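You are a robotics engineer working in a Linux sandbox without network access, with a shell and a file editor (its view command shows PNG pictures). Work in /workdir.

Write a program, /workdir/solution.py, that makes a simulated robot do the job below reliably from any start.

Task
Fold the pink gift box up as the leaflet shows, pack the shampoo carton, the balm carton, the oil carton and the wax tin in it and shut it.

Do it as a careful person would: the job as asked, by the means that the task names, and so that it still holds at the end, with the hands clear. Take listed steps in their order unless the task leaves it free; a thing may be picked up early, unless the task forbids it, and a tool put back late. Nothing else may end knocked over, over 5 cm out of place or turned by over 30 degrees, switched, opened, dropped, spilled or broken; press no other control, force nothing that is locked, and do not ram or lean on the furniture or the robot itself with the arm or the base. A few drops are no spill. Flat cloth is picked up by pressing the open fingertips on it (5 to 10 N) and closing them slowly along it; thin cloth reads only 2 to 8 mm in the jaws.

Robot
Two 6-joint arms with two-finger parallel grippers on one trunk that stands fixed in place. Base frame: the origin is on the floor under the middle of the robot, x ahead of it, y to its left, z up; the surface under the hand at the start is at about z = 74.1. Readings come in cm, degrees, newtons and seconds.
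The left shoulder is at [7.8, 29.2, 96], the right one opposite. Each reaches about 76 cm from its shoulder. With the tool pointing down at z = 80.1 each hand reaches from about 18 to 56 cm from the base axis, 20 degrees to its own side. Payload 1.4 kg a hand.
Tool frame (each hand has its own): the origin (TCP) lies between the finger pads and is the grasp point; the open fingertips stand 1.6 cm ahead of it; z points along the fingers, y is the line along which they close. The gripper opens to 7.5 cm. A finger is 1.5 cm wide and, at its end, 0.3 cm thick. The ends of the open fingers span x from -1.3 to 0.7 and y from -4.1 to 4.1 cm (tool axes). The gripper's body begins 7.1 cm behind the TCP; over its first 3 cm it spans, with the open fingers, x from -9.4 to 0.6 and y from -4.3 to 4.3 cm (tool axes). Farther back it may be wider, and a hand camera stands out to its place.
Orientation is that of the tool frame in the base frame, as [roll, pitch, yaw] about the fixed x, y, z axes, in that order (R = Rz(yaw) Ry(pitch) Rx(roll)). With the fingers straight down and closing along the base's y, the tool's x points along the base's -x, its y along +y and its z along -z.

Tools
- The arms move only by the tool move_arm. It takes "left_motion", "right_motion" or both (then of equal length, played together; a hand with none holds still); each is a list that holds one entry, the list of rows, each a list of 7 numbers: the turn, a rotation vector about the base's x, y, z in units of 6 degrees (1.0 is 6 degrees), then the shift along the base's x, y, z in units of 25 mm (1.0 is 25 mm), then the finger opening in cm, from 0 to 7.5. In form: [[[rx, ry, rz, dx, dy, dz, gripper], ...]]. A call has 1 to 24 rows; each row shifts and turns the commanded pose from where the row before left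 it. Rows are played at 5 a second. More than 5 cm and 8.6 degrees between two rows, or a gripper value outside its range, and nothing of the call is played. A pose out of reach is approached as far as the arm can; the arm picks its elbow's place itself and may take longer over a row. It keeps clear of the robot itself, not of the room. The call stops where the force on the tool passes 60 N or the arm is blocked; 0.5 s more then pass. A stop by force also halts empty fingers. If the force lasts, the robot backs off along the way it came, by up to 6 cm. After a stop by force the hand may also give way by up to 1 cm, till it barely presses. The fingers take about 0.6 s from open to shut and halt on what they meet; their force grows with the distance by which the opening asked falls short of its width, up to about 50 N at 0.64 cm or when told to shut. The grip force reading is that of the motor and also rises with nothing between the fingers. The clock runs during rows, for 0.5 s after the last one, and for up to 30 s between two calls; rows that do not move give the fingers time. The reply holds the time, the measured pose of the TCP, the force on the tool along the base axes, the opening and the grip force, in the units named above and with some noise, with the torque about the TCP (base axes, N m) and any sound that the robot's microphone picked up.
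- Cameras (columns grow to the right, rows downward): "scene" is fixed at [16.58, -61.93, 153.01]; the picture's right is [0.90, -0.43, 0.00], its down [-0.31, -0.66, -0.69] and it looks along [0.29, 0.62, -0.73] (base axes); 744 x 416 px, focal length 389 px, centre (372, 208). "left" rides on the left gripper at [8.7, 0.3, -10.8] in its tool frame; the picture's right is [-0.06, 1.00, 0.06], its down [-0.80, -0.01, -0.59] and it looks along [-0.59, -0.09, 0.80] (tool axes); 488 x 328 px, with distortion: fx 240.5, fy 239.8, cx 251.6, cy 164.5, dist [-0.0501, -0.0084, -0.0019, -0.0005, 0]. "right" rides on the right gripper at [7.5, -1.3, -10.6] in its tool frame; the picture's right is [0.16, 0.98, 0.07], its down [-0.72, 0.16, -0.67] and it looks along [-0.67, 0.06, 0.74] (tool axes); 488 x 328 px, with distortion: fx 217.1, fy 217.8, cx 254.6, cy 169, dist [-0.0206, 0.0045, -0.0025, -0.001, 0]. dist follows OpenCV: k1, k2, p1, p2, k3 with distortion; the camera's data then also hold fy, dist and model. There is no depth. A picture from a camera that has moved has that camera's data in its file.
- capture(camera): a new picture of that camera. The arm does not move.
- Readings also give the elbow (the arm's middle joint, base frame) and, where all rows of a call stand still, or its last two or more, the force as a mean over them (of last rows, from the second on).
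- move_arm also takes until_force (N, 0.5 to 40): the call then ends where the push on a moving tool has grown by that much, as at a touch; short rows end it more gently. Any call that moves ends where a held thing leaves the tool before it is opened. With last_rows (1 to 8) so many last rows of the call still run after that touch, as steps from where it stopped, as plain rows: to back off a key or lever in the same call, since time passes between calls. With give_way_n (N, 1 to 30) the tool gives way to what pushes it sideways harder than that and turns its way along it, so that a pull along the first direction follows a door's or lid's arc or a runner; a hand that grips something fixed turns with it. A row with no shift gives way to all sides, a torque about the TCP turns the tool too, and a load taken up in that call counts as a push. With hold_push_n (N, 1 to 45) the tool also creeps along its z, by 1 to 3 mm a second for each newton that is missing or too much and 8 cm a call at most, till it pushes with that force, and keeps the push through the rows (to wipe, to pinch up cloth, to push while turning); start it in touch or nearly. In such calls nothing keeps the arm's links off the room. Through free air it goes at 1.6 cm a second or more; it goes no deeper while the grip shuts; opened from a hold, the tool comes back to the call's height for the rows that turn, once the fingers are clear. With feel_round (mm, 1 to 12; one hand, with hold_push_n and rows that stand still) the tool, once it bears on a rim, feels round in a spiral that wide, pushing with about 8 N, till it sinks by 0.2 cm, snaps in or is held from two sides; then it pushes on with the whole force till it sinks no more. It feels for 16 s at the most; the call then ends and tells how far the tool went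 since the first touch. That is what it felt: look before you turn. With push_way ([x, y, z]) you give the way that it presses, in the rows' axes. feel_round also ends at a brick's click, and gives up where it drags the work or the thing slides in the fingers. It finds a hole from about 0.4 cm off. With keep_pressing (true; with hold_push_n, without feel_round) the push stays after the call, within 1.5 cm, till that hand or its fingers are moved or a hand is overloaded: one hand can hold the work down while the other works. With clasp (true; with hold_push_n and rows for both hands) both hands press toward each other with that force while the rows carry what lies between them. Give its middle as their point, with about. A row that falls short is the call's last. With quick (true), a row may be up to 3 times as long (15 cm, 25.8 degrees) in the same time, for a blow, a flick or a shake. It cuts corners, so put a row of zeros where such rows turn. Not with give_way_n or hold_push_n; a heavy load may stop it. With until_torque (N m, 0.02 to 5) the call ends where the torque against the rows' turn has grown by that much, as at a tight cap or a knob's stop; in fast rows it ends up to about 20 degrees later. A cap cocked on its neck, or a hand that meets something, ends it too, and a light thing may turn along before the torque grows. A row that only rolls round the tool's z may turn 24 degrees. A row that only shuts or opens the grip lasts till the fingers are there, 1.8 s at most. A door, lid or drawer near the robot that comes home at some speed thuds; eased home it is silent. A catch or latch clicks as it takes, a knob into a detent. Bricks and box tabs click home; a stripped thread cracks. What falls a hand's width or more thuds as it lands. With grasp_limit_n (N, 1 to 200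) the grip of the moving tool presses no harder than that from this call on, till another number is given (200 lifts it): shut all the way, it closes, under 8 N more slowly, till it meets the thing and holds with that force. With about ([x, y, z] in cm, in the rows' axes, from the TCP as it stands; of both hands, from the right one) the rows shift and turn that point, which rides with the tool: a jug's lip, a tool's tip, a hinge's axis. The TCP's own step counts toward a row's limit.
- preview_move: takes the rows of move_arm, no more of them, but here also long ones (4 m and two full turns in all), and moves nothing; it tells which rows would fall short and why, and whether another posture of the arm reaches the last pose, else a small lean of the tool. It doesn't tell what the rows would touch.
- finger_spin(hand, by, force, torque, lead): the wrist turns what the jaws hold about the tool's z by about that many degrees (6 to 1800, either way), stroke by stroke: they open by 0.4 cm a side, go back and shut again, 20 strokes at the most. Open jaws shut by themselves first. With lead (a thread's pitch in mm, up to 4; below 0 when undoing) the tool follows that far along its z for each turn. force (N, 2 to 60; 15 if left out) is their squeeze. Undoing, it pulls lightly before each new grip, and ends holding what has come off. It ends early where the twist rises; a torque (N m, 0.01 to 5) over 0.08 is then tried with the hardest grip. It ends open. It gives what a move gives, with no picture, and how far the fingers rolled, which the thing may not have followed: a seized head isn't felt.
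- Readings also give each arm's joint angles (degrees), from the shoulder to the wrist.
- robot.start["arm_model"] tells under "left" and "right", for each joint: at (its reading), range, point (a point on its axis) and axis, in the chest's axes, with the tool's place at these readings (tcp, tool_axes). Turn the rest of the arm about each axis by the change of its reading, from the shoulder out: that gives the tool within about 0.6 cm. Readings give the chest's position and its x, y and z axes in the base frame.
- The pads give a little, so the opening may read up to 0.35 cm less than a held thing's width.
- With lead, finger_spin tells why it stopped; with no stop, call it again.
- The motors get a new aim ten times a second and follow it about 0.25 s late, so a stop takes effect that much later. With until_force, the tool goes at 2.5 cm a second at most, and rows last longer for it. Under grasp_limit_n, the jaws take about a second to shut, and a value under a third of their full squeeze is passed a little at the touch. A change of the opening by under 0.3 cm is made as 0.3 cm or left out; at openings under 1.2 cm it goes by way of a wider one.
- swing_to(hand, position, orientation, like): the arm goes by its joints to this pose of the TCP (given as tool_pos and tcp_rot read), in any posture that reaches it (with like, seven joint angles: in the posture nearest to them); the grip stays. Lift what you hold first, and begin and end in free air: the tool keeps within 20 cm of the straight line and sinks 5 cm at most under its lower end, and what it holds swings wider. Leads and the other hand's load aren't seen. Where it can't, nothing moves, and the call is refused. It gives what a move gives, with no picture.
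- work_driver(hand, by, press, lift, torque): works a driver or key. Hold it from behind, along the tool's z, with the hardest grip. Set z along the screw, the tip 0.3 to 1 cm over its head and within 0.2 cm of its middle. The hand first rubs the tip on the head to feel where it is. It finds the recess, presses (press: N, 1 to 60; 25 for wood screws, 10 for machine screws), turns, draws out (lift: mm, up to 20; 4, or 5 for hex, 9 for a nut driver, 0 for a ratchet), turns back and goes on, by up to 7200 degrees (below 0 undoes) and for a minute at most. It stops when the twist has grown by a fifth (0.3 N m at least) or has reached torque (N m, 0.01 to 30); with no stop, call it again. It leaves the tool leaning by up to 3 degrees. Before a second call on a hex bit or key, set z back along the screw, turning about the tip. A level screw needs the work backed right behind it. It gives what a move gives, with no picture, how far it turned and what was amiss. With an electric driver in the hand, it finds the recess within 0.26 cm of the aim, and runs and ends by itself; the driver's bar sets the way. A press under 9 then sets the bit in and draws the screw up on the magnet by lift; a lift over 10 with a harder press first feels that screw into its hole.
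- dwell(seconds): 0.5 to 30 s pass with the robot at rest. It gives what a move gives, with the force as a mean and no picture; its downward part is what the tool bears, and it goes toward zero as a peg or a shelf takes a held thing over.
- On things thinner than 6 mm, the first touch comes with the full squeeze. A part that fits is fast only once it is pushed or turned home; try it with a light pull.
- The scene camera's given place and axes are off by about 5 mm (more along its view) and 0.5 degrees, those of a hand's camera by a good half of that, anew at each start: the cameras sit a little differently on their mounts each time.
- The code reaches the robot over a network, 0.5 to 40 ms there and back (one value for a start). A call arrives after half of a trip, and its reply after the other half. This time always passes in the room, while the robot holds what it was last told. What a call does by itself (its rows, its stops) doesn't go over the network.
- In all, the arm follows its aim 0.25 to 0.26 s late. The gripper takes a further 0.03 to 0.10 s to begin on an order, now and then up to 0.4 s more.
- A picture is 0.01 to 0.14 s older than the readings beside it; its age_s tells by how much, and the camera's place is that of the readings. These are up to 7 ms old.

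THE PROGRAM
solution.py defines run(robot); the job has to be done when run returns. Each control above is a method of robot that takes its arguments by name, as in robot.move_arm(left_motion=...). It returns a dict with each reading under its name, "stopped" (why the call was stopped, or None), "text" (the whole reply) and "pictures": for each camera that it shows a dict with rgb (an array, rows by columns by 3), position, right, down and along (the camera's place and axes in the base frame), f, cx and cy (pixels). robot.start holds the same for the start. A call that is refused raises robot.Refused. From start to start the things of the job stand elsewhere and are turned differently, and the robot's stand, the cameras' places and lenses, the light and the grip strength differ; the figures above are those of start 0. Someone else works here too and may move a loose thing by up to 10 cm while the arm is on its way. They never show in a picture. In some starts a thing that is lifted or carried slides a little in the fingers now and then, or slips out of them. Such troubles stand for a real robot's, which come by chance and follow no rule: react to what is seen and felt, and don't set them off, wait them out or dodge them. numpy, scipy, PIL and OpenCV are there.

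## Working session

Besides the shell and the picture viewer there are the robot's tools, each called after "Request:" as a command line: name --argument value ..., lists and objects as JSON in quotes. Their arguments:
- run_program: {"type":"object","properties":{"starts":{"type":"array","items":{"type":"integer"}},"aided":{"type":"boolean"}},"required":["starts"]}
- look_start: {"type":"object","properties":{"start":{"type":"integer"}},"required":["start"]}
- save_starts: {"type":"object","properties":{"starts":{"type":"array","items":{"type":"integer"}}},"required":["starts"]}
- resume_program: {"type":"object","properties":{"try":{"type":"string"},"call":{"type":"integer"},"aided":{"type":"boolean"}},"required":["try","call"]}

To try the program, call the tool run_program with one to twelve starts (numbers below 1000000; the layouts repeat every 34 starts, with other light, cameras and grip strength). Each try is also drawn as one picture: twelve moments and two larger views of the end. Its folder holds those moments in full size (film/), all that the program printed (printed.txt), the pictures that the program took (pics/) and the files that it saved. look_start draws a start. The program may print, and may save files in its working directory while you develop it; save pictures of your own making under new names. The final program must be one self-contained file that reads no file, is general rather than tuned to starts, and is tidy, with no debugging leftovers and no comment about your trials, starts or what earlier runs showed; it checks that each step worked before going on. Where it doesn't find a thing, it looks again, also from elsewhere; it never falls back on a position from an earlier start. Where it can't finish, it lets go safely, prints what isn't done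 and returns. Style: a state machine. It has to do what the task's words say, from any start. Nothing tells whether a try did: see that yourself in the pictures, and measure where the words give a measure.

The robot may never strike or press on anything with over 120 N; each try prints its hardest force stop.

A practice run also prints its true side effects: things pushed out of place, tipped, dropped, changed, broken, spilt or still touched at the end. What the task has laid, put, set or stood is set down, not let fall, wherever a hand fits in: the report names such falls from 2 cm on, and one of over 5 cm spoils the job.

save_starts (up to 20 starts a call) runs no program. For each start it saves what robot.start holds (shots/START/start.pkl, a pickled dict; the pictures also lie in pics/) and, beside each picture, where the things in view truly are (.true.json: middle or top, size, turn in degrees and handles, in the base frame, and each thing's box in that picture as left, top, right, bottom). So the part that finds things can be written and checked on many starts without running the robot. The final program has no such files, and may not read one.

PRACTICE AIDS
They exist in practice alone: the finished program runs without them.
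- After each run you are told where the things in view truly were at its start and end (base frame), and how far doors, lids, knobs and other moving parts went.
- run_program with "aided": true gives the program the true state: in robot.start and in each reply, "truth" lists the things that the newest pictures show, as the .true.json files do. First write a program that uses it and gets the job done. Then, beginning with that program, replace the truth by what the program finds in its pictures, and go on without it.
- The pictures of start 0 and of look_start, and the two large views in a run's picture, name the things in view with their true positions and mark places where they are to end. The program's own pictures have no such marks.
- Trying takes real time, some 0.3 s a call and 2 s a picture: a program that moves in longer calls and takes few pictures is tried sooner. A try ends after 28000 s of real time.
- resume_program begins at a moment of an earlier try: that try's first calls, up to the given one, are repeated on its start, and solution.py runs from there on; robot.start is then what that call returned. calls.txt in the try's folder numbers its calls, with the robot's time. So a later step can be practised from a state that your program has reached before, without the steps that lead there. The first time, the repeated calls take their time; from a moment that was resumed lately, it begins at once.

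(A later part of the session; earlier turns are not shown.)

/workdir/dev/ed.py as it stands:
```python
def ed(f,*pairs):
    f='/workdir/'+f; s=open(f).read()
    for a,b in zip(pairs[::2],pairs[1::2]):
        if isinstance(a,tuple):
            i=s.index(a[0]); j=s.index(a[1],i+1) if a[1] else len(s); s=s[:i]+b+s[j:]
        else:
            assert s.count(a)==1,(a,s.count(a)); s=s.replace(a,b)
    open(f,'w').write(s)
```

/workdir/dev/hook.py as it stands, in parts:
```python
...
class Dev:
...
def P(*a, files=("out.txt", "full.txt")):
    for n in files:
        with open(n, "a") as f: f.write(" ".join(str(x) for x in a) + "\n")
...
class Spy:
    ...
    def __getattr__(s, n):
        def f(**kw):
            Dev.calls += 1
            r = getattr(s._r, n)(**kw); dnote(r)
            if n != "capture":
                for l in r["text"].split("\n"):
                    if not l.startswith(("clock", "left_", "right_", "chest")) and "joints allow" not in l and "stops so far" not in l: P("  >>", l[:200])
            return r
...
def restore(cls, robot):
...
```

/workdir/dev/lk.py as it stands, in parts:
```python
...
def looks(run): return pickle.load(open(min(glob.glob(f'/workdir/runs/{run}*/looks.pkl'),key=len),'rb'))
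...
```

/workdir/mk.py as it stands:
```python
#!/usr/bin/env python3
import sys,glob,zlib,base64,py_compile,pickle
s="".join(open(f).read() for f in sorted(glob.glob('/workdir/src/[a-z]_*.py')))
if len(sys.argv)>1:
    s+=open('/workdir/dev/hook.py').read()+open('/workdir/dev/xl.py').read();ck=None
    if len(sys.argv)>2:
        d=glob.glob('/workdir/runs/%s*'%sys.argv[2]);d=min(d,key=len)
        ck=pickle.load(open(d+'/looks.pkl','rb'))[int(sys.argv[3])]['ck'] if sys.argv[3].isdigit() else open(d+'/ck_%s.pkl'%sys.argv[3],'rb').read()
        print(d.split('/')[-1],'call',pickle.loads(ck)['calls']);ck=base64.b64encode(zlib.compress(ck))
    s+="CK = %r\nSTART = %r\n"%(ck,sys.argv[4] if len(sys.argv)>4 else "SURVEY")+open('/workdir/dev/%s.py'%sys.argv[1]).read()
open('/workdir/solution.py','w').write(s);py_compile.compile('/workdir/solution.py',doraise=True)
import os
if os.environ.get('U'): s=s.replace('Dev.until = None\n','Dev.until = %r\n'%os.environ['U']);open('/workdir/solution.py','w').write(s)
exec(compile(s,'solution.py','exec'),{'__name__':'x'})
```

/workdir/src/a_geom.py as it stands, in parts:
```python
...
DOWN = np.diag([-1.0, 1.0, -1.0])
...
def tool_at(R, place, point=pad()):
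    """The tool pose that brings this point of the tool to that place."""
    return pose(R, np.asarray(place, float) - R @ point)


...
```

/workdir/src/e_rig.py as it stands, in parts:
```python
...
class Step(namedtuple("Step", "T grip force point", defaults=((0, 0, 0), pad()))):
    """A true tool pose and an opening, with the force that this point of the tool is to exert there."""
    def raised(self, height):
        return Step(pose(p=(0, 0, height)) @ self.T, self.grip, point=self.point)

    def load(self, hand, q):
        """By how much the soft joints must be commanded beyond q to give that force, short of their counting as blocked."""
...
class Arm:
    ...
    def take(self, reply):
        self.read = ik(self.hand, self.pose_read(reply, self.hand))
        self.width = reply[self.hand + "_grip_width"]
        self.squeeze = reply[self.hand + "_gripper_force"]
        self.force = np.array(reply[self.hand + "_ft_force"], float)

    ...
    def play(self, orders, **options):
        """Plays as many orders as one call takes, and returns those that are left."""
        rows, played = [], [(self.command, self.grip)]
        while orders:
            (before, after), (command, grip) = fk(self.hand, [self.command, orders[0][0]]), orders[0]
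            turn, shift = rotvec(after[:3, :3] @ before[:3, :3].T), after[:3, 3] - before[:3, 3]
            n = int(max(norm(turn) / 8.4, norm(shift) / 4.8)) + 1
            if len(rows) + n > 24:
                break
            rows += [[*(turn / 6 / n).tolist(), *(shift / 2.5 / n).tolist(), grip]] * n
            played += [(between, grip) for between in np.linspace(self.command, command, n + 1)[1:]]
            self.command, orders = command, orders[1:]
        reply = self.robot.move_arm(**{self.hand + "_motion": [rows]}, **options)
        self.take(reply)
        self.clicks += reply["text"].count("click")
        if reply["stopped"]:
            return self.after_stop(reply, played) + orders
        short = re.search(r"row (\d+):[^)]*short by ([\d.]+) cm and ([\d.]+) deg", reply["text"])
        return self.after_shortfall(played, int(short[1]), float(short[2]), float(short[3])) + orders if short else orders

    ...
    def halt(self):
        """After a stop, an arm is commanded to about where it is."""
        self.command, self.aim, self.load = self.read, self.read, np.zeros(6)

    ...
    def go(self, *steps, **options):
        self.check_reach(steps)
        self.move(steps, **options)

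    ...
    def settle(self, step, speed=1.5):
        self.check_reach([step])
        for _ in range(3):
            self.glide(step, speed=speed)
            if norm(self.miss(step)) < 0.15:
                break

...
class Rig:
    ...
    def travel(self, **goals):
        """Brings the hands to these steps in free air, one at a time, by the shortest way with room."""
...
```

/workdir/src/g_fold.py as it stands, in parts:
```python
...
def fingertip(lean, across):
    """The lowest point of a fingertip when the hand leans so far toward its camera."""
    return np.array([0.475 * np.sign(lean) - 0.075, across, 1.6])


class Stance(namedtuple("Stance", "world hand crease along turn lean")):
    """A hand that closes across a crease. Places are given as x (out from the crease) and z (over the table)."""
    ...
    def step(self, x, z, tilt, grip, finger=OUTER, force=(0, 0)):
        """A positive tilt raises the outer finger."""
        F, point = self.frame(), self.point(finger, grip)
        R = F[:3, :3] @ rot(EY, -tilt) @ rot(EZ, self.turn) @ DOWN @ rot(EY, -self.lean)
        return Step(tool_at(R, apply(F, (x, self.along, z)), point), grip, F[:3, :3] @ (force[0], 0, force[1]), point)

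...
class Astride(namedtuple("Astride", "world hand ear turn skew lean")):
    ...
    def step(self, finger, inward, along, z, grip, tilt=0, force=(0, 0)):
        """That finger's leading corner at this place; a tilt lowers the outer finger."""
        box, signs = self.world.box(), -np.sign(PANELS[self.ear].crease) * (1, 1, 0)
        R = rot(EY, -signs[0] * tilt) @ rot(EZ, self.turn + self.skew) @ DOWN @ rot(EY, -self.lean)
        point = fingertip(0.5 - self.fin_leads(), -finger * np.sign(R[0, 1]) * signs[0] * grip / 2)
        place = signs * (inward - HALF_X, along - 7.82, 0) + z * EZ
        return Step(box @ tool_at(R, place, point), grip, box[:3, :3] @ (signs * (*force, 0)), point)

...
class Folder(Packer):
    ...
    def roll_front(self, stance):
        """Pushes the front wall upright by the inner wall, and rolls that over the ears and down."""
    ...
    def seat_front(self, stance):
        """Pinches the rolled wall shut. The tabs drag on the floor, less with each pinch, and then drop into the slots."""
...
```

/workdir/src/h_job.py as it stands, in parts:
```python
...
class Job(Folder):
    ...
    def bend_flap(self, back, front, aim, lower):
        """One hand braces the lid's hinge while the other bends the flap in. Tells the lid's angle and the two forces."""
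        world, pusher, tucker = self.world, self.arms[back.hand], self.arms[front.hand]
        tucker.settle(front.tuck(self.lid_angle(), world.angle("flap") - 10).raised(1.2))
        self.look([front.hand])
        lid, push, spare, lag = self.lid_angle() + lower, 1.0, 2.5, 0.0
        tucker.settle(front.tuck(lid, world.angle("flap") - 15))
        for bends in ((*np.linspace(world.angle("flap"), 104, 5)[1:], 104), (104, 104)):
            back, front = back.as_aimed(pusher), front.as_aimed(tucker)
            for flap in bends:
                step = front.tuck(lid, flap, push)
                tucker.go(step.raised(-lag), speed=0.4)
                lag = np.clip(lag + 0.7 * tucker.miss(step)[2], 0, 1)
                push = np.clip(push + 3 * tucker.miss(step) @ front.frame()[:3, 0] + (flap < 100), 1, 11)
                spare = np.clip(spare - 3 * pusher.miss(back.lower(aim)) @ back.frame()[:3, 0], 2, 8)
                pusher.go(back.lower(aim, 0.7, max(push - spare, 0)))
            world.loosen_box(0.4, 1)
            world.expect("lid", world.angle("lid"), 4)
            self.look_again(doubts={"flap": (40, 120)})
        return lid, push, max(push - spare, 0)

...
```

```bash
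cd /workdir && python3 - <<'E'
exec(open('dev/ed.py').read())
ed('src/h_job.py','tucker.go(step.raised(-lag), speed=0.4)','tucker.go(step.raised(-lag)._replace(force=step.force), speed=0.4)')
ed('src/e_rig.py',r'row (\d+):[^)]*short by',r'row (\d+): .*?short by')
E
cat > dev/x3.py <<'E'
def main(robot):
    Dev.cheat = False; Dev.verbose = 1
    job = restore(Job, robot); L, R = job.arms["left"], job.arms["right"]; z = job.world.x[2]
    def at(x, y, h, f=0): return Step(tool_at(DOWN, (x, y, z + h), fingertip(1, 0)), 0.5, (0, 0, -f), fingertip(1, 0))
    def show(tag, r): P(tag, r["stopped"], "L", r["left_tool_pos"], r["left_ft_force"], "R", r["right_tool_pos"], r["right_ft_force"])
    still = [[[0,0,0,0,0,0,0.5]]*3]
    job.travel(left=at(38, 22, 9), right=at(38, -32, 9))
    for kind in ("until", "force"):
        L.settle(at(38, 22, 1)); L.go(at(38, 22, 0), at(38, 22, 0, 26)); R.settle(at(38, -32, 1))
        show("before", robot.move_arm(right_motion=still))
        r = robot.move_arm(right_motion=[[[0,0,0,0,0,-0.4,0.5]]*24], **({"until_force": 3} if kind == "until" else {})); show(kind, r)
        r = robot.move_arm(right_motion=still); show("after", r)
        r = robot.move_arm(left_motion=still); show("after L", r)
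        for a in (L, R): a.take(r); a.halt()
        L.go(at(38, 22, 6), rest=2); R.go(at(38, -32, 6), rest=2)
    r = robot.move_arm(right_motion=[[[0,0,0,0,0,0.1,0.5]]*6], until_force=0.5); show("free until", r)
    r = robot.swing_to(hand="right", position=[36, -30, z + 15], orientation=[180, 0, 180], like=r["right_joint angles"]); show("swing", r); P(z + 15, r["text"][:300])
    for i in range(2):
        robot.move_arm(right_motion=[[[0,0,0,1,1,1,0.5]]*2]); r = robot.move_arm(right_motion=[[[0,0,0,-1,-1,-1,0.5]]*2 + still[0]]); show("back", r)
E
./mk.py x3 108_start24 fold_ears FRONT
```

```text
108_start24 call 449
```

Request:
resume_program --try "108_start24" --call 449 --aided true

```text
start 24: the program ran to its end; ended at 635 s after 29 calls; force stops 2, the hardest at 62 N; side effects: none; picture: runs/109_start24/film.png
truly, at the start (base frame, cm): pink gift box middle [43.6, -4.5, 74.6], turned 24.0 degrees; shampoo carton middle [43.4, 33.5, 75.6], turned 152.0 degrees; pink gift box inside top [43.5, -4.3, 74.7], turned 24.0 degrees; balm carton middle [63.0, -29.8, 75.5], turned -172.0 degrees; oil carton middle [41.0, -28.5, 75.6], turned -159.0 degrees; wax tin middle [59.5, 31.9, 75.6], turned 79.0 degrees; pink gift box left side middle [33.0, -9.2, 74.6], turned to 0.0 degrees (shut 90.0, open 0.0); pink gift box lid middle [35.3, 14.3, 74.6], turned to -0.0 degrees (shut 90.0, open 0.0); pink gift box lid flap middle [31.4, 23.0, 74.6], turned to 0.0 degrees (shut 90.0, open 0.0); pink gift box left front ear middle [37.4, -19.0, 74.6], turned to -0.0 degrees (shut 90.0, open 0.0); pink gift box right lid wing middle [44.7, 18.8, 74.6], turned to 0.0 degrees (shut 90.0, open 0.0); pink gift box left lid wing middle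 [25.5, 10.3, 74.6], turned to 0.0 degrees (shut 90.0, open 0.0); pink gift box left back ear middle [28.8, 0.4, 74.6], turned to 0.0 degrees (shut 90.0, open 0.0); pink gift box back wall middle [39.3, 5.1, 74.6], turned to -0.0 degrees (shut 90.0, open 0.0); pink gift box front wall middle [47.8, -14.1, 74.6], turned to -0.0 degrees (shut 90.0, open 0.0); pink gift box right back ear middle [49.8, 9.7, 74.6], turned to 0.0 degrees (shut 90.0, open 0.0)
truly, at the end (base frame, cm): pink gift box middle [42.8, -0.6, 74.6], turned 26.0 degrees; shampoo carton middle [43.4, 33.5, 75.6], turned 152.0 degrees; pink gift box inside top [42.7, -0.4, 74.7], turned 26.0 degrees; balm carton middle [63.0, -29.8, 75.5], turned -172.0 degrees; oil carton middle [48.0, -28.6, 75.6], turned -160.0 degrees; wax tin middle [59.5, 31.9, 75.6], turned 79.0 degrees; pink gift box right lid wing middle [43.1, 22.7, 74.6], turned to 0.1 degrees (shut 90.0, open 0.0); pink gift box lid middle [33.8, 17.9, 74.6], turned to 0.0 degrees (shut 90.0, open 0.0); pink gift box lid flap middle [29.7, 26.5, 74.6], turned to 0.1 degrees (shut 90.0, open 0.0); pink gift box back wall middle [38.2, 8.9, 74.6], turned to -0.0 degrees (shut 90.0, open 0.0); pink gift box right back ear middle [45.4, 9.3, 77.1], turned to 92.5 degrees (shut 90.0, open 0.0); pink gift box left lid wing middle [24.2, 13.6, 74.6], turned to -0.0 degrees (shut 90.0, open 0.0); pink gift box left back ear middle [33.4, 3.5, 77.1], turned to 90.7 degrees (shut 90.0, open 0.0); pink gift box right side middle [51.2, 3.5, 76.9], turned to 85.8 degrees (shut 90.0, open 0.0); pink gift box left front ear middle [40.4, -10.3, 77.2], turned to 92.3 degrees (shut 90.0, open 0.0); pink gift box inner wall middle [49.7, -14.8, 74.6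], turned to 0.3 degrees (shut 90.0, open 0.0)
truly, parts that move: pink gift box left side turns from 90 (shut) to 0 (open) degrees: 0 at the start, 0 to 156 on the way, 85.2 at the end; pink gift box lid turns from 90 (shut) to 0 (open) degrees: -0 at the start, -0.4 to 0.1 on the way, 0 at the end; pink gift box lid flap turns from 90 (shut) to 0 (open) degrees: 0 at the start, 0 to 0.1 on the way, 0.1 at the end; pink gift box left front ear turns from 90 (shut) to 0 (open) degrees: -0 at the start, -54.1 to 172 on the way, 92.3 at the end; pink gift box right lid wing turns from 90 (shut) to 0 (open) degrees: 0 at the start, 0 to 0.1 on the way, 0.1 at the end; pink gift box left lid wing turns from 90 (shut) to 0 (open) degrees: 0 at the start, 0 to 0 on the way, -0 at the end; pink gift box left back ear turns from 90 (shut) to 0 (open) degrees: 0 at the start, -54.4 to 172 on the way, 90.7 at the end; pink gift box back wall turns from 90 (shut) to 0 (open) degrees: -0 at the start, -0.6 to 0.4 on the way, -0 at the end
```

```bash
cd /workdir && cat $(ls -d runs/* | tail -1)/full.txt | cut -c1-260
```

```text
  l [ 5.7 22.1  9.1] m [-0.1 -0.   0.1] F [0 1 0] g0.6/0 
  r [-17.9 -26.2   8.8] m [ 0.1  0.1 -0.2] F [-1  1  0] g0.4/0 
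  l [ 6.  22.4  1. ] m [0.2 0.2 0. ] F [ 0 -1  0] g0.6/0 
  l [ 5.9 22.3  1. ] m [ 0.1  0.1 -0. ] F [0 0 1] g0.6/0 
  l [ 5.9 22.2  0.4] m [0.1 0.  0.4] F [  1  -1 -29] g0.6/0 
  r [-18.  -26.4   1. ] m [-0.1 -0.1 -0. ] F [ 1  0 -1] g0.4/0 
before None L [38.61, 21.81, 75.93] [0.5, -0.1, 29.5] R [38.42, -32.36, 77.04] [0.4, 0.2, 0.8]
  >> stopped in row 2 (right hand): the force on the tool changed by as much as was asked; the commanded pose now lies on the row's line, as far along as the tool got
until stopped in row 2 (right hand): the force on the tool changed by as much as was asked; the commanded pose now lies on the row's line, as far along as the tool got L [38.51, 21.75, 76.39] [0.7, -0.1, 0.6] R [38.39, -32.4, 75.99] [3.3, -0.4, 0.7]
after None L [38.75, 21.71, 76.35] [0.5, 0.0, 1.1] R [38.36, -32.36, 75.97] [1.3, 0.2, 2.0]
after L None L [38.75, 21.71, 76.35] [0.4, -0.1, 1.1] R [38.36, -32.36, 75.97] [1.0, -0.1, 0.4]
  l [ 5.7 22.1  5.7] m [-0.1 -0.  -0.3] F [ 0 -1  1] g0.6/0 
  r [-17.9 -26.4   6.1] m [ 0.  -0.1  0.1] F [-1 -1  0] g0.4/0 
  l [ 5.6 22.1  0.8] m [-0.2 -0.  -0.2] F [ 0 -1 -1] g0.6/0 
  l [ 5.6 22.2  0.8] m [-0.2 -0.  -0.2] F [0 0 0] g0.6/0 
  l [ 5.6 22.3  0.7] m [-0.2  0.1 -0.3] F [0 1 0] g0.6/0 
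  l [ 6.1 22.   0.3] m [ 0.3 -0.2  0.3] F [  1   0 -27] g0.6/0 
  r [-17.9 -26.4   1. ] m [ 0.  -0.1  0. ] F [-1  1  0] g0.4/0 
before None L [38.83, 21.72, 75.95] [-0.2, 1.2, 28.1] R [38.4, -32.27, 77.04] [0.8, -0.9, -0.3]
  >> stopped in row 13 (right hand): the force on the tool passed its limit at 62 N (the readings are from after the stop); the commanded pose is now the measured one
force stopped in row 13 (right hand): the force on the tool passed its limit at 62 N (the readings are from after the stop); the commanded pose is now the measured one L [38.54, 21.62, 76.43] [0.2, 0.6, 0.4] R [36.95, -32.3, 76.09] [0.8, 0.1, 0.3]
after None L [38.99, 21.55, 76.35] [0.1, -0.7, 0.7] R [37.23, -32.33, 76.01] [-0.7, -0.6, 6.4]
after L None L [38.99, 21.55, 76.35] [0.0, -0.1, 0.5] R [37.23, -32.33, 76.01] [-0.8, -0.7, 6.6]
  l [ 5.9 22.2  6.4] m [0.1 0.  0.4] F [ 0 -1  1] g0.6/0 
  r [-17.1 -26.8   5. ] m [ 0.9 -0.5 -1. ] F [-1  1  0] g0.4/0 
  >> stopped in row 2 (right hand): the force on the tool changed by as much as was asked; the commanded pose now lies on the row's line, as far along as the tool got
free until stopped in row 2 (right hand): the force on the tool changed by as much as was asked; the commanded pose now lies on the row's line, as far along as the tool got L [38.68, 21.68, 82.32] [0.5, 0.6, 0.2] R [39.34, -32.25, 81.24] [0.6, -0.4, -0.3]
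swing None L [38.69, 21.69, 82.32] [0.5, -0.4, 0.5] R [36.04, -30.12, 89.28] [-0.1, -0.3, -1.0]
89.37700501257729 clock: 629.9
left_tool_pos: [38.69, 21.69, 82.32]
left_tcp_rot: [-176.1, 1.4, 179.9]
left_ft_force: [0.5, -0.4, 0.5]
left_ft_torque: [0.05, 0.03, 0.0]
left_grip_width: 0.59
left_gripper_force: 0.0
left_joint angles: [11.1, 30.0, 0.0, 103.4, 44.6, 86.4, 11.0]
left_elbow: [20.91, 27.11, 118.89]
right_
back None L [38.68, 21.68, 82.32] [-0.7, -0.4, -0.8] R [36.08, -29.91, 89.49] [2.5, -0.2, -0.4]
back None L [38.68, 21.69, 82.32] [0.2, 0.2, -0.8] R [35.98, -30.05, 89.24] [1.6, 0.3, 0.0]
END call 478 t=635 s-=85 fe-=92 be-=91 be+=92 s+=86 fe+=93 box=42.8,-0.6,26,t0
```

```bash
cd /workdir && sed -n '410,507p' runs/108_start24/full.txt | grep "look#\|_front" | cut -c1-100; python3 - <<'E'
exec(open('dev/ed.py').read())
ed('dev/hook.py','P("  >>", l[:200])','P("  >>", l[:200], *([r["left_ft_force"], r["right_ft_force"]] if l.startswith("stopped") else []))')
E
cat > dev/x3.py <<'E'
def main(robot):
    Dev.cheat = False; Dev.verbose = 1
    job = restore(Job, robot); L = job.arms["left"]
    stance = Stance(job.world, "right", "front", 2, 90, 4)
    job.roll_front(stance)
    P(L.force, L.load, L.read - L.command)
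    r = robot.dwell(seconds=0.5); P(r["left_ft_force"], r["left_tool_pos"])
    job.seat_front(stance)
    r = robot.dwell(seconds=0.5); P(r["left_ft_force"], r["left_tool_pos"])
E
n=$(sed -n '410,507p' runs/108_start24/full.txt | grep -o "look#[0-9]*" | tail -1 | cut -d'#' -f2); ./mk.py x3 108_start24 $n FRONT
```

```text
== fold_front
 look#48 c453 r 0.85 [-0.3  0.1 -0.   0.1] 
 look#49 c484 rs 0.85 [-0.2  0.1 -0.  -0.1] front:-1/0 inner:9/15 rim:8/0
 look#50 c488 rs 0.90 [-0.2  0.1 -0.   0.1] inner:9/15 rim:8/0
 look#51 c498 lrs 0.91 [-0.1  0.2 -0.1  0.3] inner:10/15 rim:8/0
 look#52 c503 lrs 0.82 [-0.1  0.2 -0.1  0.2] inner:10/15 rim:8/0
 look#53 c511 rs 0.87 [-0.1  0.2 -0.1  0.1] front:-2/0 inner:9/15 rim:9/0
  scoop_front right front 2 90 4
  curl_front right front 2 90 4
 look#54 c542 rs 0.87 [-0.1  0.2 -0.1  0.1] front:23/23 inner:35/16 rim:38/55
  roll_front right front 2 90 4
108_start24 call 542
```

Request:
resume_program --try "108_start24" --call 542 --aided true

```text
start 24: the program ran to its end; ended at 800 s after 26 calls; force stops 0; side effects: care box is still touched; picture: runs/110_start24/film.png
truly, at the start (base frame, cm): pink gift box middle [43.6, -4.5, 74.6], turned 24.0 degrees; shampoo carton middle [43.4, 33.5, 75.6], turned 152.0 degrees; pink gift box inside top [43.5, -4.3, 74.7], turned 24.0 degrees; balm carton middle [63.0, -29.8, 75.5], turned -172.0 degrees; oil carton middle [41.0, -28.5, 75.6], turned -159.0 degrees; wax tin middle [59.5, 31.9, 75.6], turned 79.0 degrees; pink gift box left side middle [33.0, -9.2, 74.6], turned to 0.0 degrees (shut 90.0, open 0.0); pink gift box lid middle [35.3, 14.3, 74.6], turned to -0.0 degrees (shut 90.0, open 0.0); pink gift box lid flap middle [31.4, 23.0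, 74.6], turned to 0.0 degrees (shut 90.0, open 0.0); pink gift box left front ear middle [37.4, -19.0, 74.6], turned to -0.0 degrees (shut 90.0, open 0.0); pink gift box right lid wing middle [44.7, 18.8, 74.6], turned to 0.0 degrees (shut 90.0, open 0.0); pink gift box left lid wing middle [25.5, 10.3, 74.6], turned to 0.0 degrees (shut 90.0, open 0.0); pink gift box left back ear middle [28.8, 0.4, 74.6], turned to 0.0 degrees (shut 90.0, open 0.0); pink gift box back wall middle [39.3, 5.1, 74.6], turned to -0.0 degrees (shut 90.0, open 0.0); pink gift box front wall middle [47.8, -14.1, 74.6], turned to -0.0 degrees (shut 90.0, open 0.0); pink gift box right back ear middle [49.8, 9.7, 74.6], turned to 0.0 degrees (shut 90.0, open 0.0)
truly, at the end (base frame, cm): pink gift box middle [39.5, -7.6, 74.6], turned 15.0 degrees; pink gift box inside top [39.4, -7.4, 74.7], turned 15.0 degrees; balm carton middle [63.0, -29.8, 75.5], turned -172.0 degrees; oil carton middle [48.0, -28.7, 75.6], turned -160.0 degrees; wax tin middle [59.5, 31.9, 75.6], turned 79.0 degrees; pink gift box inner wall middle [41.4, -14.8, 77.1], turned to 97.3 degrees (shut 90.0, open 0.0); pink gift box front wall middle [41.5, -15.5, 76.9], turned to 89.5 degrees (shut 90.0, open 0.0); pink gift box wall top middle [41.5, -15.2, 79.3], turned to 81.7 degrees (shut 90.0, open 0.0); pink gift box left back ear middle [31.2, -1.7, 76.9], turned to 90.5 degrees (shut 90.0, open 0.0); pink gift box right front ear middle [47.5, -13.5, 76.9], turned to 89.6 degrees (shut 90.0, open 0.0); pink gift box back wall middle [36.8, 2.6, 74.6], turned to -0.0 degrees (shut 90.0, open 0.0); pink gift box left side middle [30.6, -9.9, 76.9], turned to 90.0 degrees (shut 90.0, open 0.0); pink gift box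 right side middle [48.3, -5.2, 76.9], turned to 89.8 degrees (shut 90.0, open 0.0); pink gift box left front ear middle [35.4, -16.7, 76.9], turned to 89.6 degrees (shut 90.0, open 0.0); pink gift box right back ear middle [43.8, 1.6, 76.9], turned to 92.3 degrees (shut 90.0, open 0.0); pink gift box lid middle [34.2, 12.3, 74.6], turned to -0.0 degrees (shut 90.0, open 0.0)
truly, parts that move: pink gift box left side turns from 90 (shut) to 0 (open) degrees: 0 at the start, 0 to 90 on the way, 90 at the end; pink gift box lid turns from 90 (shut) to 0 (open) degrees: -0 at the start, -0 to 0.1 on the way, -0 at the end; pink gift box lid flap turns from 90 (shut) to 0 (open) degrees: 0 at the start, 0 to 0 on the way, 0 at the end; pink gift box left front ear turns from 90 (shut) to 0 (open) degrees: -0 at the start, -0 to 92.9 on the way, 89.6 at the end; pink gift box right lid wing turns from 90 (shut) to 0 (open) degrees: 0 at the start, 0 to 0 on the way, 0 at the end; pink gift box left lid wing turns from 90 (shut) to 0 (open) degrees: 0 at the start, 0 to 0 on the way, -0 at the end; pink gift box left back ear turns from 90 (shut) to 0 (open) degrees: 0 at the start, 0 to 90.7 on the way, 90.5 at the end; pink gift box back wall turns from 90 (shut) to 0 (open) degrees: -0 at the start, -0.2 to 1.1 on the way, -0 at the end
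```

```bash
cd /workdir && cat $(ls -d runs/* | tail -1)/full.txt | sed 's/  */ /g' | cut -c1-200
```

```text
 roll_front right front 2 90 4
 r [ 1.9 -14.6 9.1] m [-0.1 0.2 0. ] F [0 0 0] g4.6/0 
 r [ 2.1 -14.7 4.2] m [ 0.1 0.1 -0.1] F [-1 0 0] g4.6/0 
 r [ 2.1 -8. 6. ] m [0.1 0.5 0.3] F [-1 3 1] g4.5/0 front=62 inner=18 rim=68
 r [ 2. -9.6 3.4] m [0. 0.4 0.8] F [-1 4 -1] g4.0/1 front=67
 r [ 2.1 -9.2 3.5] m [ 0.1 -0.6 0.3] F [-2 4 -3] g4.0/1 front=72
 r [ 2.1 -8.6 3.8] m [ 0.1 -0.3 0.5] F [-2 4 0] g4.0/1 front=82 rim=57
 r [ 2.1 -8. 3.4] m [0.1 0.3 0.7] F [-1 5 -3] g4.8/1 front=91 rim=59
 r [ 2.1 -7.9 2.8] m [0.1 0.4 0.4] F [-1 4 -5] g4.2/0 inner=30 rim=71
 >> stopped in row 4 (right hand): the held thing left the tool; the commanded pose is now the measured one [-0.4, 3.1, 9.4] [1.2, -0.3, -0.1]
 r [ 2.1 -8.1 2.5] m [0.1 0.2 0.4] F [ 0 3 -8] g3.2/4 fe-=90 front=88 inner=40 rim=86 s+=89 fe+=90
 r [ 2.1 -8. 2.5] m [0.1 0.3 0.5] F [ 0 4 -12] g2.5/7 s-=89 inner=50 rim=91
[-0.4 3.1 9.4] [ 0. 7.75 4.92 15.58 -0.36 -0.05] [ -0.57 -8.83 -4.09 -17.63 -0.82 0.24]
[-0.2, 1.4, 5.6] [34.12, -3.69, 76.73]
 seat_front right front 2 90 4
 r [ 2.1 -8.1 1.9] m [0.1 0.2 1. ] F [ 0 1 -4] g2.9/4 rim=96
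 r [ 2.2 -7.8 1.8] m [0.2 0.5 0.7] F [-2 0 -3] g1.8/29 inner=74 rim=88
 r [ 2.2 -8.1 1.4] m [0.2 0.2 0.5] F [ 1 0 -4] g3.0/1 inner=60 rim=91
 r [ 2.2 -7.8 1.4] m [0.2 0.6 0.3] F [-2 2 -1] g1.7/37 inner=88 rim=79
 r [ 2.2 -8. 1.1] m [0.2 0.3 0.2] F [ 1 0 -3] g3.0/0 inner=69 rim=83
 r [ 2.2 -7.9 1.2] m [0.2 0.4 0.1] F [-2 1 0] g0.9/54 front=90 inner=108 rim=70 box=39.4,-7.5,14,t0
 r [ 2.2 -8. 1.1] m [ 0.2 0.4 -0. ] F [ 0 0 -4] g0.9/22 
 r [ 2.2 -8.1 1.1] m [0.2 0.6 0. ] F [ 2 2 -5] g0.9/22 inner=110
 r [ 2.3 -8.3 1.5] m [0.3 0.6 0.4] F [ 0 3 -6] g1.2/25 inner=102 rim=79
 >> heard: click, click
 r [ 2.3 -8.6 1.5] m [0.3 0.6 0.4] F [ 5 6 -9] g1.6/24 inner=99 rim=82
 r [ 1.7 -8.1 0.5] m [-0.3 0.2 -0.6] F [-1 0 0] g2.5/0 inner=97
 r [ 1.9 -6.8 0.5] m [ 0.1 0.1 -0. ] F [ 3 1 -1] g2.5/0 
 r [ 2.1 -8.7 1.6] m [ 0.1 0.2 -0.2] F [-1 0 0] g6.8/0 
[0.8, -0.2, 1.7] [34.19, -3.7, 76.76]
END call 568 t=800 s-=90 fe-=90 be-=90 front=90 be+=92 inner=97 rim=82 s+=90 fe+=90 box=39.5,-7.6,15,t0
```

```bash
cd /workdir && python3 - <<'E'
import pickle,glob,numpy as np
np.set_printoptions(precision=1,suppress=True,linewidth=200)
for f in sorted(glob.glob('runs/10[58]_*/looks.pkl')):
    L=pickle.load(open(f,'rb'))[:110]
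    out=[]
    for h in ('left','right'):
        D=[];S=[]
        for l in L:
            a=pickle.loads(l['ck'])['arms'][h]
            if not a['load'].any() and a['carried'] is None: D.append(abs(a['read']-a['command']).max()); S.append(abs(a['sag']).max())
        out+= [np.percentile(D,[50,90,100]),np.percentile(S,[50,90,100])]
    print(f[5:-10],*out)
E
for s in 27 6; do grep ">>\|SETBACK\|^==" runs/108_start$s/full.txt | cut -c1-150 | head -22; done
```

```text
105_start1 [0.5 0.9 1.8] [0.3 0.9 1.6] [0.8 1.3 2.7] [0.5 1.  2.3]
105_start15 [0.8 1.2 2.2] [0.6 0.9 1.8] [0.7 1.2 2.8] [0.4 1.  2.2]
105_start17 [1.  2.2 4.7] [1.  2.  3.2] [0.7 1.1 1.3] [0.4 0.6 0.9]
105_start18 [0.6 0.8 1.4] [0.4 0.5 1. ] [0.9 1.2 1.5] [0.7 1.  1.2]
105_start20 [0.8 2.4 8.2] [0.6 2.1 5.6] [0.5 0.9 1.2] [0.4 0.6 1.2]
105_start21 [0.6 0.7 1.7] [0.4 0.6 0.9] [0.8 1.4 2.1] [0.7 1.2 1.8]
105_start5 [ 0.7  3.  11.3] [1.3 3.3 7.5] [0.6 0.9 1.2] [0.5 0.6 0.9]
105_start6 [0.5 0.8 0.9] [0.3 0.4 0.7] [0.7 1.  1.4] [0.4 0.7 0.9]
108_start22 [0.8 2.2 8.2] [0.6 1.9 3.9] [0.5 1.9 8.2] [0.3 1.3 5.7]
108_start23 [0.9 2.1 7.1] [0.6 2.1 5.2] [0.6 0.9 1.6] [0.4 0.6 1.4]
108_start24 [ 1.   1.5 19.7] [0.9 1.4 3.5] [0.5 0.8 2.6] [0.3 0.5 1. ]
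108_start25 [0.5 1.  3.5] [0.3 0.8 1.4] [1.  1.6 2.1] [0.8 1.3 1.7]
108_start26 [1.7 5.2 8.3] [1.8 4.6 6. ] [0.6 1.  1.4] [0.5 0.7 1.1]
108_start27 [0.5 1.1 5.8] [0.3 0.8 2.4] [0.7 1.4 2.5] [0.6 1.4 1.7]
108_start28 [0.8 1.5 2.5] [0.5 1.1 2.5] [0.7 1.2 2.4] [0.6 1.  1.9]
108_start6 [0.5 0.7 1.4] [0.4 0.5 1. ] [0.7 1.5 2.5] [0.5 1.1 1.8]
== survey
== fold_sides
== fold_ears
== fold_front
  >> stopped in row 3 (right hand): the held thing left the tool; the commanded pose is now the measured one
  >> heard: click, click
== raise_back
SETBACK the left arm can't reach there check_reach ['raise_back', 'crease', 'f']
== recover
SETBACK the left arm can't reach there check_reach ['recover', 'relax', 'go']
== recover
SETBACK the left arm can't reach there check_reach ['recover', 'relax', 'go']
== recover
SETBACK the left arm can't reach there check_reach ['recover', 'relax', 'go']
== raise_back
  >> left hand out of reach, approached as far as the arm can: row 1 (row 1: the arm can't take that pose from this posture; short by 0.9 cm and 2.0 d
  >> stopped in row 17 (right hand): the force on the tool passed its limit at 66 N (the readings are from after the stop); the commanded pose is now 
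SETBACK the left arm was stopped after_stop ['raise_back', 'f', 'raise_lid']
== recover
== raise_back
== fold_tucks
== pack
== survey
== fold_sides
SETBACK the left arm can't reach there check_reach ['fold_sides', 'crease', 'f']
== recover
== fold_sides
SETBACK the side does not stay up crease ['fold_sides', 'crease']
== recover
== fold_sides
SETBACK the side does not stay up crease ['fold_sides', 'crease']
== recover
== fold_sides
SETBACK the side does not stay up crease ['fold_sides', 'crease']
== recover
== fold_sides
SETBACK the side does not stay up crease ['fold_sides', 'crease']
== recover
== fold_sides
SETBACK the side does not stay up crease ['fold_sides', 'crease']
== recover
== fold_sides
SETBACK the side does not stay up crease ['fold_sides', 'crease']
== recover
```

```bash
cd /workdir && grep -n "GEAR_GIVE =\|STIFFNESS =\|STICTION =" src/*.py; python3 - <<'E'
import pickle,glob,numpy as np
np.set_printoptions(precision=1,suppress=True,linewidth=200)
for r,h in (('108_start23','left'),('105_start5','left'),('108_start22','right')):
    L=pickle.load(open(f'runs/{r}/looks.pkl','rb'))[:115]; p=np.zeros(6); print(r)
    for i,l in enumerate(L):
        a=pickle.loads(l['ck'])['arms'][h]; d=a['read']-a['command']
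        if not a['load'].any() and abs(d-p).max()>2: print(i,d,a['sag']); p=d
E
grep -n "look#\|>>\|^==" runs/108_start23/full.txt | grep -B1 ">>\|==" | cut -c1-90 | sed -n '5,32p'
```

```text
src/a_geom.py:106:STIFFNESS = np.array([80.0, 80.0, 80.0, 10.0, 10.0, 10.0]) * RAD   # N m for each degree
src/a_geom.py:107:STICTION = np.array([0.12, 0.38, 0.28, 0.22, 0.2, 0.22])           # how far a joint trails its command
src/a_geom.py:108:GEAR_GIVE = 0.07                                                   # unread give, as a share of the read one
108_start23
58 [-1.6  2.2 -0.   0.5 -0.9 -2.1] [-1.4  2.4  0.3  0.2 -0.9 -1.4]
62 [-1.1  3.6 -1.8  3.4  0.6 -3.5] [-1.4  1.7  2.2 -2.  -0.8 -2. ]
64 [-0.9  4.  -3.3  6.9  0.8 -7.1] [-1.3  4.4 -0.6  0.8  0.6 -4.5]
66 [-0.7  0.3  0.1 -0.2  0.1 -0.7] [-0.5  0.2  0.1 -0.1  0.4 -0.4]
83 [-0.3 -1.1  2.1 -1.5  0.2 -0.4] [-0.4 -0.7  1.7 -1.1 -0.1 -0.6]
107 [-0.8  0.3 -0.7  0.2  0.3 -0.7] [-0.7 -0.5  2.  -0.7  0.2 -0.7]
105_start5
57 [-1.2  2.4 -0.6  2.6  0.6 -2.9] [-1.2  1.9  0.8  0.5  0.1 -1.8]
59 [-0.9  3.2 -1.9  5.1  0.9 -5.5] [-1.   3.8 -1.7  3.  -0.1 -3.6]
61 [-1.2 -0.9  3.  -0.6 -2.6 -1.1] [-1.1  3.  -1.3  3.  -0.1 -3.6]
62 [-1.3  1.5  1.  -0.1 -1.5 -0.8] [-1.4  1.   1.4 -0.4 -1.9 -0.8]
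64 [ 0.3 -0.7  4.  -1.8  2.3  1.1] [-0.8 -0.1  2.8 -1.  -1.2 -0.2]
70 [ 0.6  1.9  1.3 -0.3  1.   1. ] [ 0.6  0.6  2.2 -0.7  1.3  1. ]
85 [-1.8  1.5  1.1 -0.1 -0.3 -1.3] [-0.7  1.2  1.3  0.2 -0.1 -0.9]
93 [-0.3 -6.6 15.  -9.8 -2.1 -0.1] [-2.2  0.2  2.5 -2.6 -2.3 -1.5]
95 [-0.6 -4.1 11.3 -8.4 -2.1 -0.2] [-0.8 -4.4  7.4 -7.5 -2.2 -0.3]
96 [-1.9  2.8 -1.1  3.2 -1.8 -3.5] [-1.5 -3.7  6.7 -6.8 -2.1 -1. ]
97 [ 0.2  0.3  0.6 -0.5 -0.1  0.3] [-0.5 -1.6  4.6 -4.7 -0.8 -0.3]
108_start22
50 [ 0.1 -1.6  3.1 -1.5  0.3  0.2] [ 0.1 -0.8  1.  -0.8  0.1 -0. ]
52 [ 0.1  0.1  0.9 -0.3 -0.2  0.1] [ 0.   0.   0.5 -0.2 -0.1 -0.1]
61 [-1.8  1.8 -0.3  0.7 -1.6 -2. ] [-1.4  1.9  0.2  0.5 -1.2 -1.5]
63 [-2.5  0.9  2.6 -2.4 -2.6 -2.6] [-2.8  0.5  2.4 -2.2 -2.8 -3. ]
64 [-1.8  3.3 -1.6  3.4  0.1 -4.3] [-2.1  1.2  1.7 -1.5 -2.1 -3.7]
66 [-1.3  3.8 -3.2  8.   0.2 -8.2] [-1.7  4.  -1.1  1.3 -0.2 -5. ]
68 [-0.4  0.4 -0.1 -0.1  0.1 -0.5] [-0.3  0.2 -0.  -0.1  0.3 -0.4]
89 [-0.2 -1.2  1.9 -1.4  0.4 -0. ] [-0.4 -0.5  1.3 -1.1  0.1 -0.4]
92 [-0.6  0.5 -0.1 -0.5  0.2 -0.7] [-0.6  0.   0.9 -0.8  0.3 -0.5]
108 [-0.2 -1.   1.9 -0.5 -0.1  0.2] [-0.1 -1.1  2.  -0.7 -0.4  0.1]
114 [-0.7  0.1 -0.6  0.7 -0.  -0.7] [-0.5  0.2  0.   0.4 -0.1 -0.5]
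--
245: look#23 c276 rs 0.85 [-0.1 -0.1 -0.2 -0.1] fe+:-25/-24 s+:89/89 be+:-25/-24
249:== fold_ears
--
416: look#51 c463 lrs 0.86 [-0.1 -0.2 -0.2  0.7] be-:89/96
419:== fold_front
--
494: look#56 c542 rs 0.81 [-0.1 -0.2 -0.2 -0.4] front:23/23 rim:94/60 inner:91/8
505:  >> stopped in row 4 (right hand): the held thing left the tool; the commanded pose i
507:  >> stopped in row 3 (right hand): the held thing left the tool; the commanded pose i
516:  >> heard: click, click
524: look#57 c573 lrs 0.83 [-0.1 -0.  -0.2 -0.1] front:90/90 rim:75/80 inner:76/99 fe+:97/
527:== raise_back
--
611: look#65 c669 lrs 0.85 [-0.2 -0.1 -0.1  0.6] rim:80/88 inner:99/91 back:-1/0 lid:2/0
614:== recover
--
627: look#68 c688 lrs 0.87 [-0.2  0.  -0.1  0.6] rim:80/88 inner:99/91
629:== raise_back
--
651: look#72 c718 lrs 0.79 [-0.2  0.  -0.1  0.4] rim:80/92 inner:99/88 back:40/40 lid:26/2
654:== fold_tucks
--
835: look#90 c915 lrs 0.85 [-0.1  0.  -0.   0. ] rim:80/92 inner:99/88 back:1/2 lid:6/5
838:== pack
--
958: look#108 c1051 rs 0.85 [-0.1  0.   0.   0.3] rim:80/92 inner:99/88
961:== shut
```

```bash
cd /workdir && sed -n '98,165p' src/a_geom.py; awk '/== raise_back/{f=1} f' runs/108_start27/full.txt | sed 's/  */ /g; s/\[ /[/g; s/ \]/]/g; s/rim:80... inner:99...//' | head -42 | cut -c1-110 | awk 'NR<9 || NR>28'
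```

```text
HANDS = ("left", "right")
CAMERAS = (*HANDS, "scene")
SIDE = {"left": 1, "right": -1}
OTHER = {"left": "right", "right": "left"}
SHOULDER = {hand: np.array([6, 30 * SIDE[hand], 96]) for hand in HANDS}
JOINT_LOW = np.array([-148.0, -88.0, 28.0, -88.0, 2.0, -118.0])
JOINT_HIGH = np.array([173.0, 118.0, 175.0, 88.0, 178.0, 118.0])
STIFFNESS = np.array([80.0, 80.0, 80.0, 10.0, 10.0, 10.0]) * RAD   # N m for each degree
STICTION = np.array([0.12, 0.38, 0.28, 0.22, 0.2, 0.22])           # how far a joint trails its command
GEAR_GIVE = 0.07                                                   # unread give, as a share of the read one
WIDE = 7.5


def frames(hand, q):
    """Poses of the six joints and the tool; q may hold many postures."""
    s, q = SIDE[hand], np.asarray(q, float)
    links = ((-s * EZ, 0, SHOULDER[hand]), (EY, 0, (2, 0, 0)), (EY, 90, (0, 0, 26.4)),
             (EY, 90, (24.5, 0, 6)), (s * EX, 90, (0, 0, -7.4)), (s * EZ, 0, (0, 0, 0)))
    chain = [np.eye(4)]
    for j, (axis, zero, offset) in enumerate(links):
        chain.append(chain[-1] @ pose(rot(axis, q[..., j] - zero), offset))
    return np.stack(chain[1:] + [chain[-1] @ pose(DOWN, (-4.4, 0, -16.63))], -3)


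def fk(hand, q):
    return frames(hand, q)[..., 6, :, :]


def joint_axes(hand, q):
    """Each joint's axis and a point on it."""
    s, F = SIDE[hand], frames(hand, q)[:6]
    return np.einsum("nij,nj->ni", F[:, :3, :3], [-s * EZ, EY, EY, EY, s * EX, s * EZ]), F[:, :3, 3]


def ik(hand, T):
    s = SIDE[hand]
    wrist = apply(T, (-4.4, 0, -16.63)) - SHOULDER[hand]
    M = rot(EZ, -heading(wrist)) @ T[:3, :3] @ DOWN
    pitch = heading((M[2, 2], M[0, 2]))
    roll = np.degrees(np.arcsin(np.clip(-M[1, 2], -1, 1)))
    out, up = norm(wrist[:2]) - 2 + 7.4 * sin(pitch), wrist[2] + 7.4 * cos(pitch)
    a, b = 26.4, np.hypot(24.5, 6)
    stretch = (out * out + up * up - a * a - b * b) / (2 * a * b)
    bend = np.degrees(np.arccos(np.clip(stretch, -1, 1))) - 60 * max(stretch - 1, 0)
    shoulder = heading((up, out)) - heading((a + b * cos(bend), b * sin(bend)))
    elbow = bend + heading((24.5, 6))
    return np.array([-s * heading(wrist), shoulder, elbow, 180 + pitch - shoulder - elbow,
                     90 + s * roll, s * heading((M[1, 1], M[1, 0]))])


def joint_margin(q):
    return np.minimum(q - JOINT_LOW, JOINT_HIGH - q).min(-1)


def arm_balls():
    """Balls that cover an arm: frame, place in it, radius, which finger carries it, and whether it is a finger's blade."""
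    balls = []
    for k in (1, -1):
        balls += [(6, x, k * y, z, r, k, 1) for x, y, z, r in (
            (-0.1, 0.1, 1.1, 0.5), (-0.5, 0.3, 0, 0.9), (-0.5, 0.5, -1.5, 1.0), (-2.2, 0.4, -1.6, 0.9),
            (-0.9, 1.1, -3.3, 1.4), (-3.4, 1.0, -3.6, 1.4))]
        balls += [(6, x, k * 2, -6.6, 1.7, k, 0) for x in (-1.1, -4.4, -7.8)]
        balls += [(6, x, k * 2.4, -8, 2.1, 0, 0) for x in (-1.6, -7.2)]
    balls += [(6, x, 0, z, r, 0, 0) for x, z, r in (
        (-1, -6.8, 1.4), (-7.8, -6.8, 1.4), (-4.4, -11.5, 3.2), (-4.4, -16.6, 3.5),
        (2.5, -13, 1.0), (6, -13, 1.0), (9.3, -12.2, 2.0))]
    balls += [(3, -4, 0, -7.4, 3.3, 0, 0), (3, -3, 0, -3.5, 3, 0, 0), (3, 0, 0, 0, 4, 0, 0)]
== raise_back
 r [0.8 -21.7 17.5] m [-0.2 0.5 0.1] F [0 0 0] g6.9/0 
 l [-0.7 29.5 7.2] m [-0.7 0.6 -0.4] F [0 -1 0] g7.4/0 
 crack left flap 0 -90 12 3.8 2.7
 l [-0.2 25.3 2.2] m [-0.2 0.4 -0.3] F [0 0 0] g7.4/0 
 look#63 c587 l 0.95 [0.3 0.1 -0. 1.1] 
 l [-0.1 25. 1.1] m [-0.1 0.1 -0.1] F [0 0 0] g7.4/0 
 l [-0.1 25.2 0.5] m [-0.1 0.3 0.2] F [1 2 -9] g7.4/0 
SETBACK the left arm can't reach there check_reach ['recover', 'relax', 'go']
 cpu 0
== recover
SETBACK the left arm can't reach there check_reach ['recover', 'relax', 'go']
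 cpu 0
== recover
SETBACK the left arm can't reach there check_reach ['recover', 'relax', 'go']
 cpu 0
== raise_back
 >> left hand out of reach, approached as far as the arm can: row 1 (row 1: the arm can't take that pose from 
 l [-0.5 28.7 7.1] m [-0.5 -0.2 -0.4] F [-2 0 0] g7.5/0 flap=13 box=39.8,-15.3,-25,t0
 crack left flap 0 -90 12 3.8 2.7
 l [-0.4 24.8 2.1] m [-0.4 -0.1 -0.4] F [0 0 -1] g7.5/0 
 look#64 c610 l 0.79 [0.7 -0.2 -0. -0.8] flap:0/13
```

```bash
cd /workdir && cat > h.sh <<'E'
#!/bin/bash
# h.sh RUN 'from-regex' N [skip]: N compact lines of full.txt from the first match on
awk "/$2/{f=1} f" $(ls -d /workdir/runs/${1}* | awk '{print length, $0}' | sort -n | head -1 | cut -d' ' -f2)/full.txt | sed 's/  */ /g; s/\[ /[/g; s/ \]/]/g; s/rim:80... inner:99...//; s/hand out of reach, approached as far as the arm can//' | head -$3 | tail -n +${4:-1} | cut -c1-135
E
chmod +x h.sh; ./h.sh 108_start27 "== raise_back" 28 16; echo; grep -n -m1 SETBACK runs/108_start6/full.txt | cut -c1-10;  grep -m1 -B14 SETBACK runs/108_start6/full.txt | sed 's/  */ /g' | cut -c1-120; grep -v "^  [lr] " runs/108_start6/out.txt | sed -n '8,44p' | cut -c1-130
```

```text
 l [-0.4 24.9 -0.1] m [-0.4 0. -0.4] F [1 -3 -35] g6.9/18 
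 l [-0.4 25. -0.1] m [-0. -0. 0.] F [4 -5 -33] g6.9/17 flap=4
 l [-0.4 24.9 -0.1] m [-0. -0. 0.] F [0 -4 -32] g6.9/15 flap=8
 l [-0.4 24.9 -0.1] m [0. -0. 0.] F [-1 -5 -34] g6.8/14 flap=11
 l [-0.4 24.9 -0.1] m [-0. -0. -0.] F [-2 -6 -34] g6.8/12 flap=14
 l [-0.4 24.9 -0.] m [-0. -0.1 0.] F [-3 -6 -34] g6.8/11 flap=17
 l [-0.4 24.8 -0.] m [0. -0.1 0.] F [-2 -6 -35] g6.8/9 flap=20
 l [-0.5 24.9 -0.] m [-0. 0. -0.] F [1 -4 -34] g6.7/14 flap=25
 l [-0.5 24.8 -0.] m [0. -0.1 0.] F [-1 -4 -34] g6.6/11 flap=28
 l [-0.5 24.9 -0.1] m [-0.1 -0. -0.] F [2 -4 -33] g6.5/16 flap=33
SETBACK the left arm can't reach there check_reach ['raise_back', 'crease', 'f']
 cpu 1
== recover

202:SETBAC
 l [-6.1 6. 0.4] m [0.1 0. 0.1] F [ 1 0 -25] g4.5/0 s-=72
 l [-6.3 6.1 0.6] m [-0. 0.1 0.3] F [ 2 0 -24] g3.1/0 s-=100
 l [-5.5 5.7 0.9] m [ 1. -0.3 0.4] F [ 9 -2 -30] g2.7/0 s-=105 box=54.2,4.1,-2,t0
 l [-5.3 5.6 0.7] m [ 1. -0.4 0.4] F [ -1 0 -25] g3.0/0 s-=100
 l [-5.5 5.6 0.5] m [ 0.8 -0.4 0.3] F [ -1 0 -23] g7.5/0 s-=57
 l [-6.6 5.9 2.7] m [-0.1 -0.1 0.2] F [ 2 0 -1] g7.5/0 
 l [-7. 6.1 2.7] m [-0.3 0.1 -0.3] F [-2 0 0] g7.5/0 
 look#17 c215 ls 0.92 [-0.2 -0. -0.1 0.3] s-:58/57
 ratchet left side- -6 -90 -12 4.7 172
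 l [-5. 6.1 1.1] m [-0.2 0.1 0. ] F [ 3 -1 0] g7.5/0 
 l [-4.7 6. 1.1] m [ 0.1 -0. 0. ] F [1 0 0] g7.5/0 
 l [-4.9 5.8 0.4] m [-0.2 -0.2 0.1] F [ 0 0 -25] g7.5/0 
 l [-4.7 5.9 0.3] m [ 0.1 -0.1 0. ] F [ 0 0 -23] g6.2/0 s-=68
 l [-4.4 6. 0.4] m [0.4 0. 0.1] F [ 2 0 -25] g4.7/0 s-=94
SETBACK the left arm can't reach there check_reach ['fold_sides', 'crease', 'f']
 look#6 c74 ls 0.87 [-0.1 -0.  -0.1 -0.1] s-:1/0
  crack left side- -6 -90 -12 4.7 2.7
 look#8 c98 ls 0.88 [-0.1 -0.1 -0.1  0.2] s-:1/0
  crack left side- -6 -90 -12 4.7 2.7
 look#10 c123 ls 0.89 [-0.1 -0.1 -0.1 -0.2] s-:2/0
  crack left side- -6 -90 -12 4.7 2.7
 look#12 c147 ls 0.89 [-0.1 -0.  -0.1  0.4] s-:4/4
  crack left side- -6 -90 -12 4.7 2.7
 look#14 c173 ls 0.90 [-0.1 -0.1 -0.1  0.2] s-:17/14
  ratchet left side- -6 -90 -12 4.7 172
 look#15 c186 ls 0.90 [-0.2 -0.1 -0.1  0.1] s-:26/22
  ratchet left side- -6 -90 -12 4.7 172
 look#16 c200 ls 0.90 [-0.2 -0.  -0.1  0. ] s-:32/27
  ratchet left side- -6 -90 -12 4.7 172
 look#17 c215 ls 0.92 [-0.2 -0.  -0.1  0.3] s-:58/57
  ratchet left side- -6 -90 -12 4.7 172
SETBACK the left arm can't reach there check_reach ['fold_sides', 'crease', 'f']
   cpu 10
== recover
 look#18 c230 lrs 0.78 [ 0.1 -0.1 -0.1  0.6] be-:1/0 s-:97/57 fe-:0/0
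 look#19 c235 lr 0.70 [-0.  -0.1 -0.2  0.3] be-:2/0 s-:96/57 fe-:-1/0
 look#20 c238 lrs 0.75 [-0.  -0.1 -0.2  0.3] s-:96/57
 look#21 c243 lrs 0.81 [-0.  -0.1 -0.2  0.3] s-:97/57
   cpu 6
== fold_sides
  pick wax tin Grasp(hand='right', turn=0, lean=0)
  set_down right [(array([[ 1.  , -0.01,  0.  , 52.72],
       [ 0.01,  1.  ,  0.  ,  2.91],
       [ 0.  ,  0.  ,  1.  , 73.83],
       [ 0.  ,  0.  ,  0.  ,  1.  ]]), array([-9.16, -8.16,  0.  ]), array([9.16, 8.16, 0.29])), (array([[ 1.  , -0.01, -0.  , 52.
       [ 0.01,  1.  ,  0.  ,  2.91],
       [ 0.  , -0.  ,  1.  , 73.83],
       [ 0.  ,  0.  ,  0.  ,  1.  ]]), array([ -9.16, -12.88,   0.  ]), array([ 9.16, -8.16,  0.29])), (array([[ 1.  , -0.01, -0. 
       [ 0.01,  1.  ,  0.  ,  2.91],
       [ 0.  , -0.  ,  1.  , 73.83],
       [ 0.  ,  0.  ,  0.  ,  1.  ]]), array([ -8.68, -13.54,   0.  ]), array([  8.68, -12.88,   0.29])), (array([[ 1.  , -0.01, -
       [ 0.01,  1.  ,  0.  ,  2.91],
```

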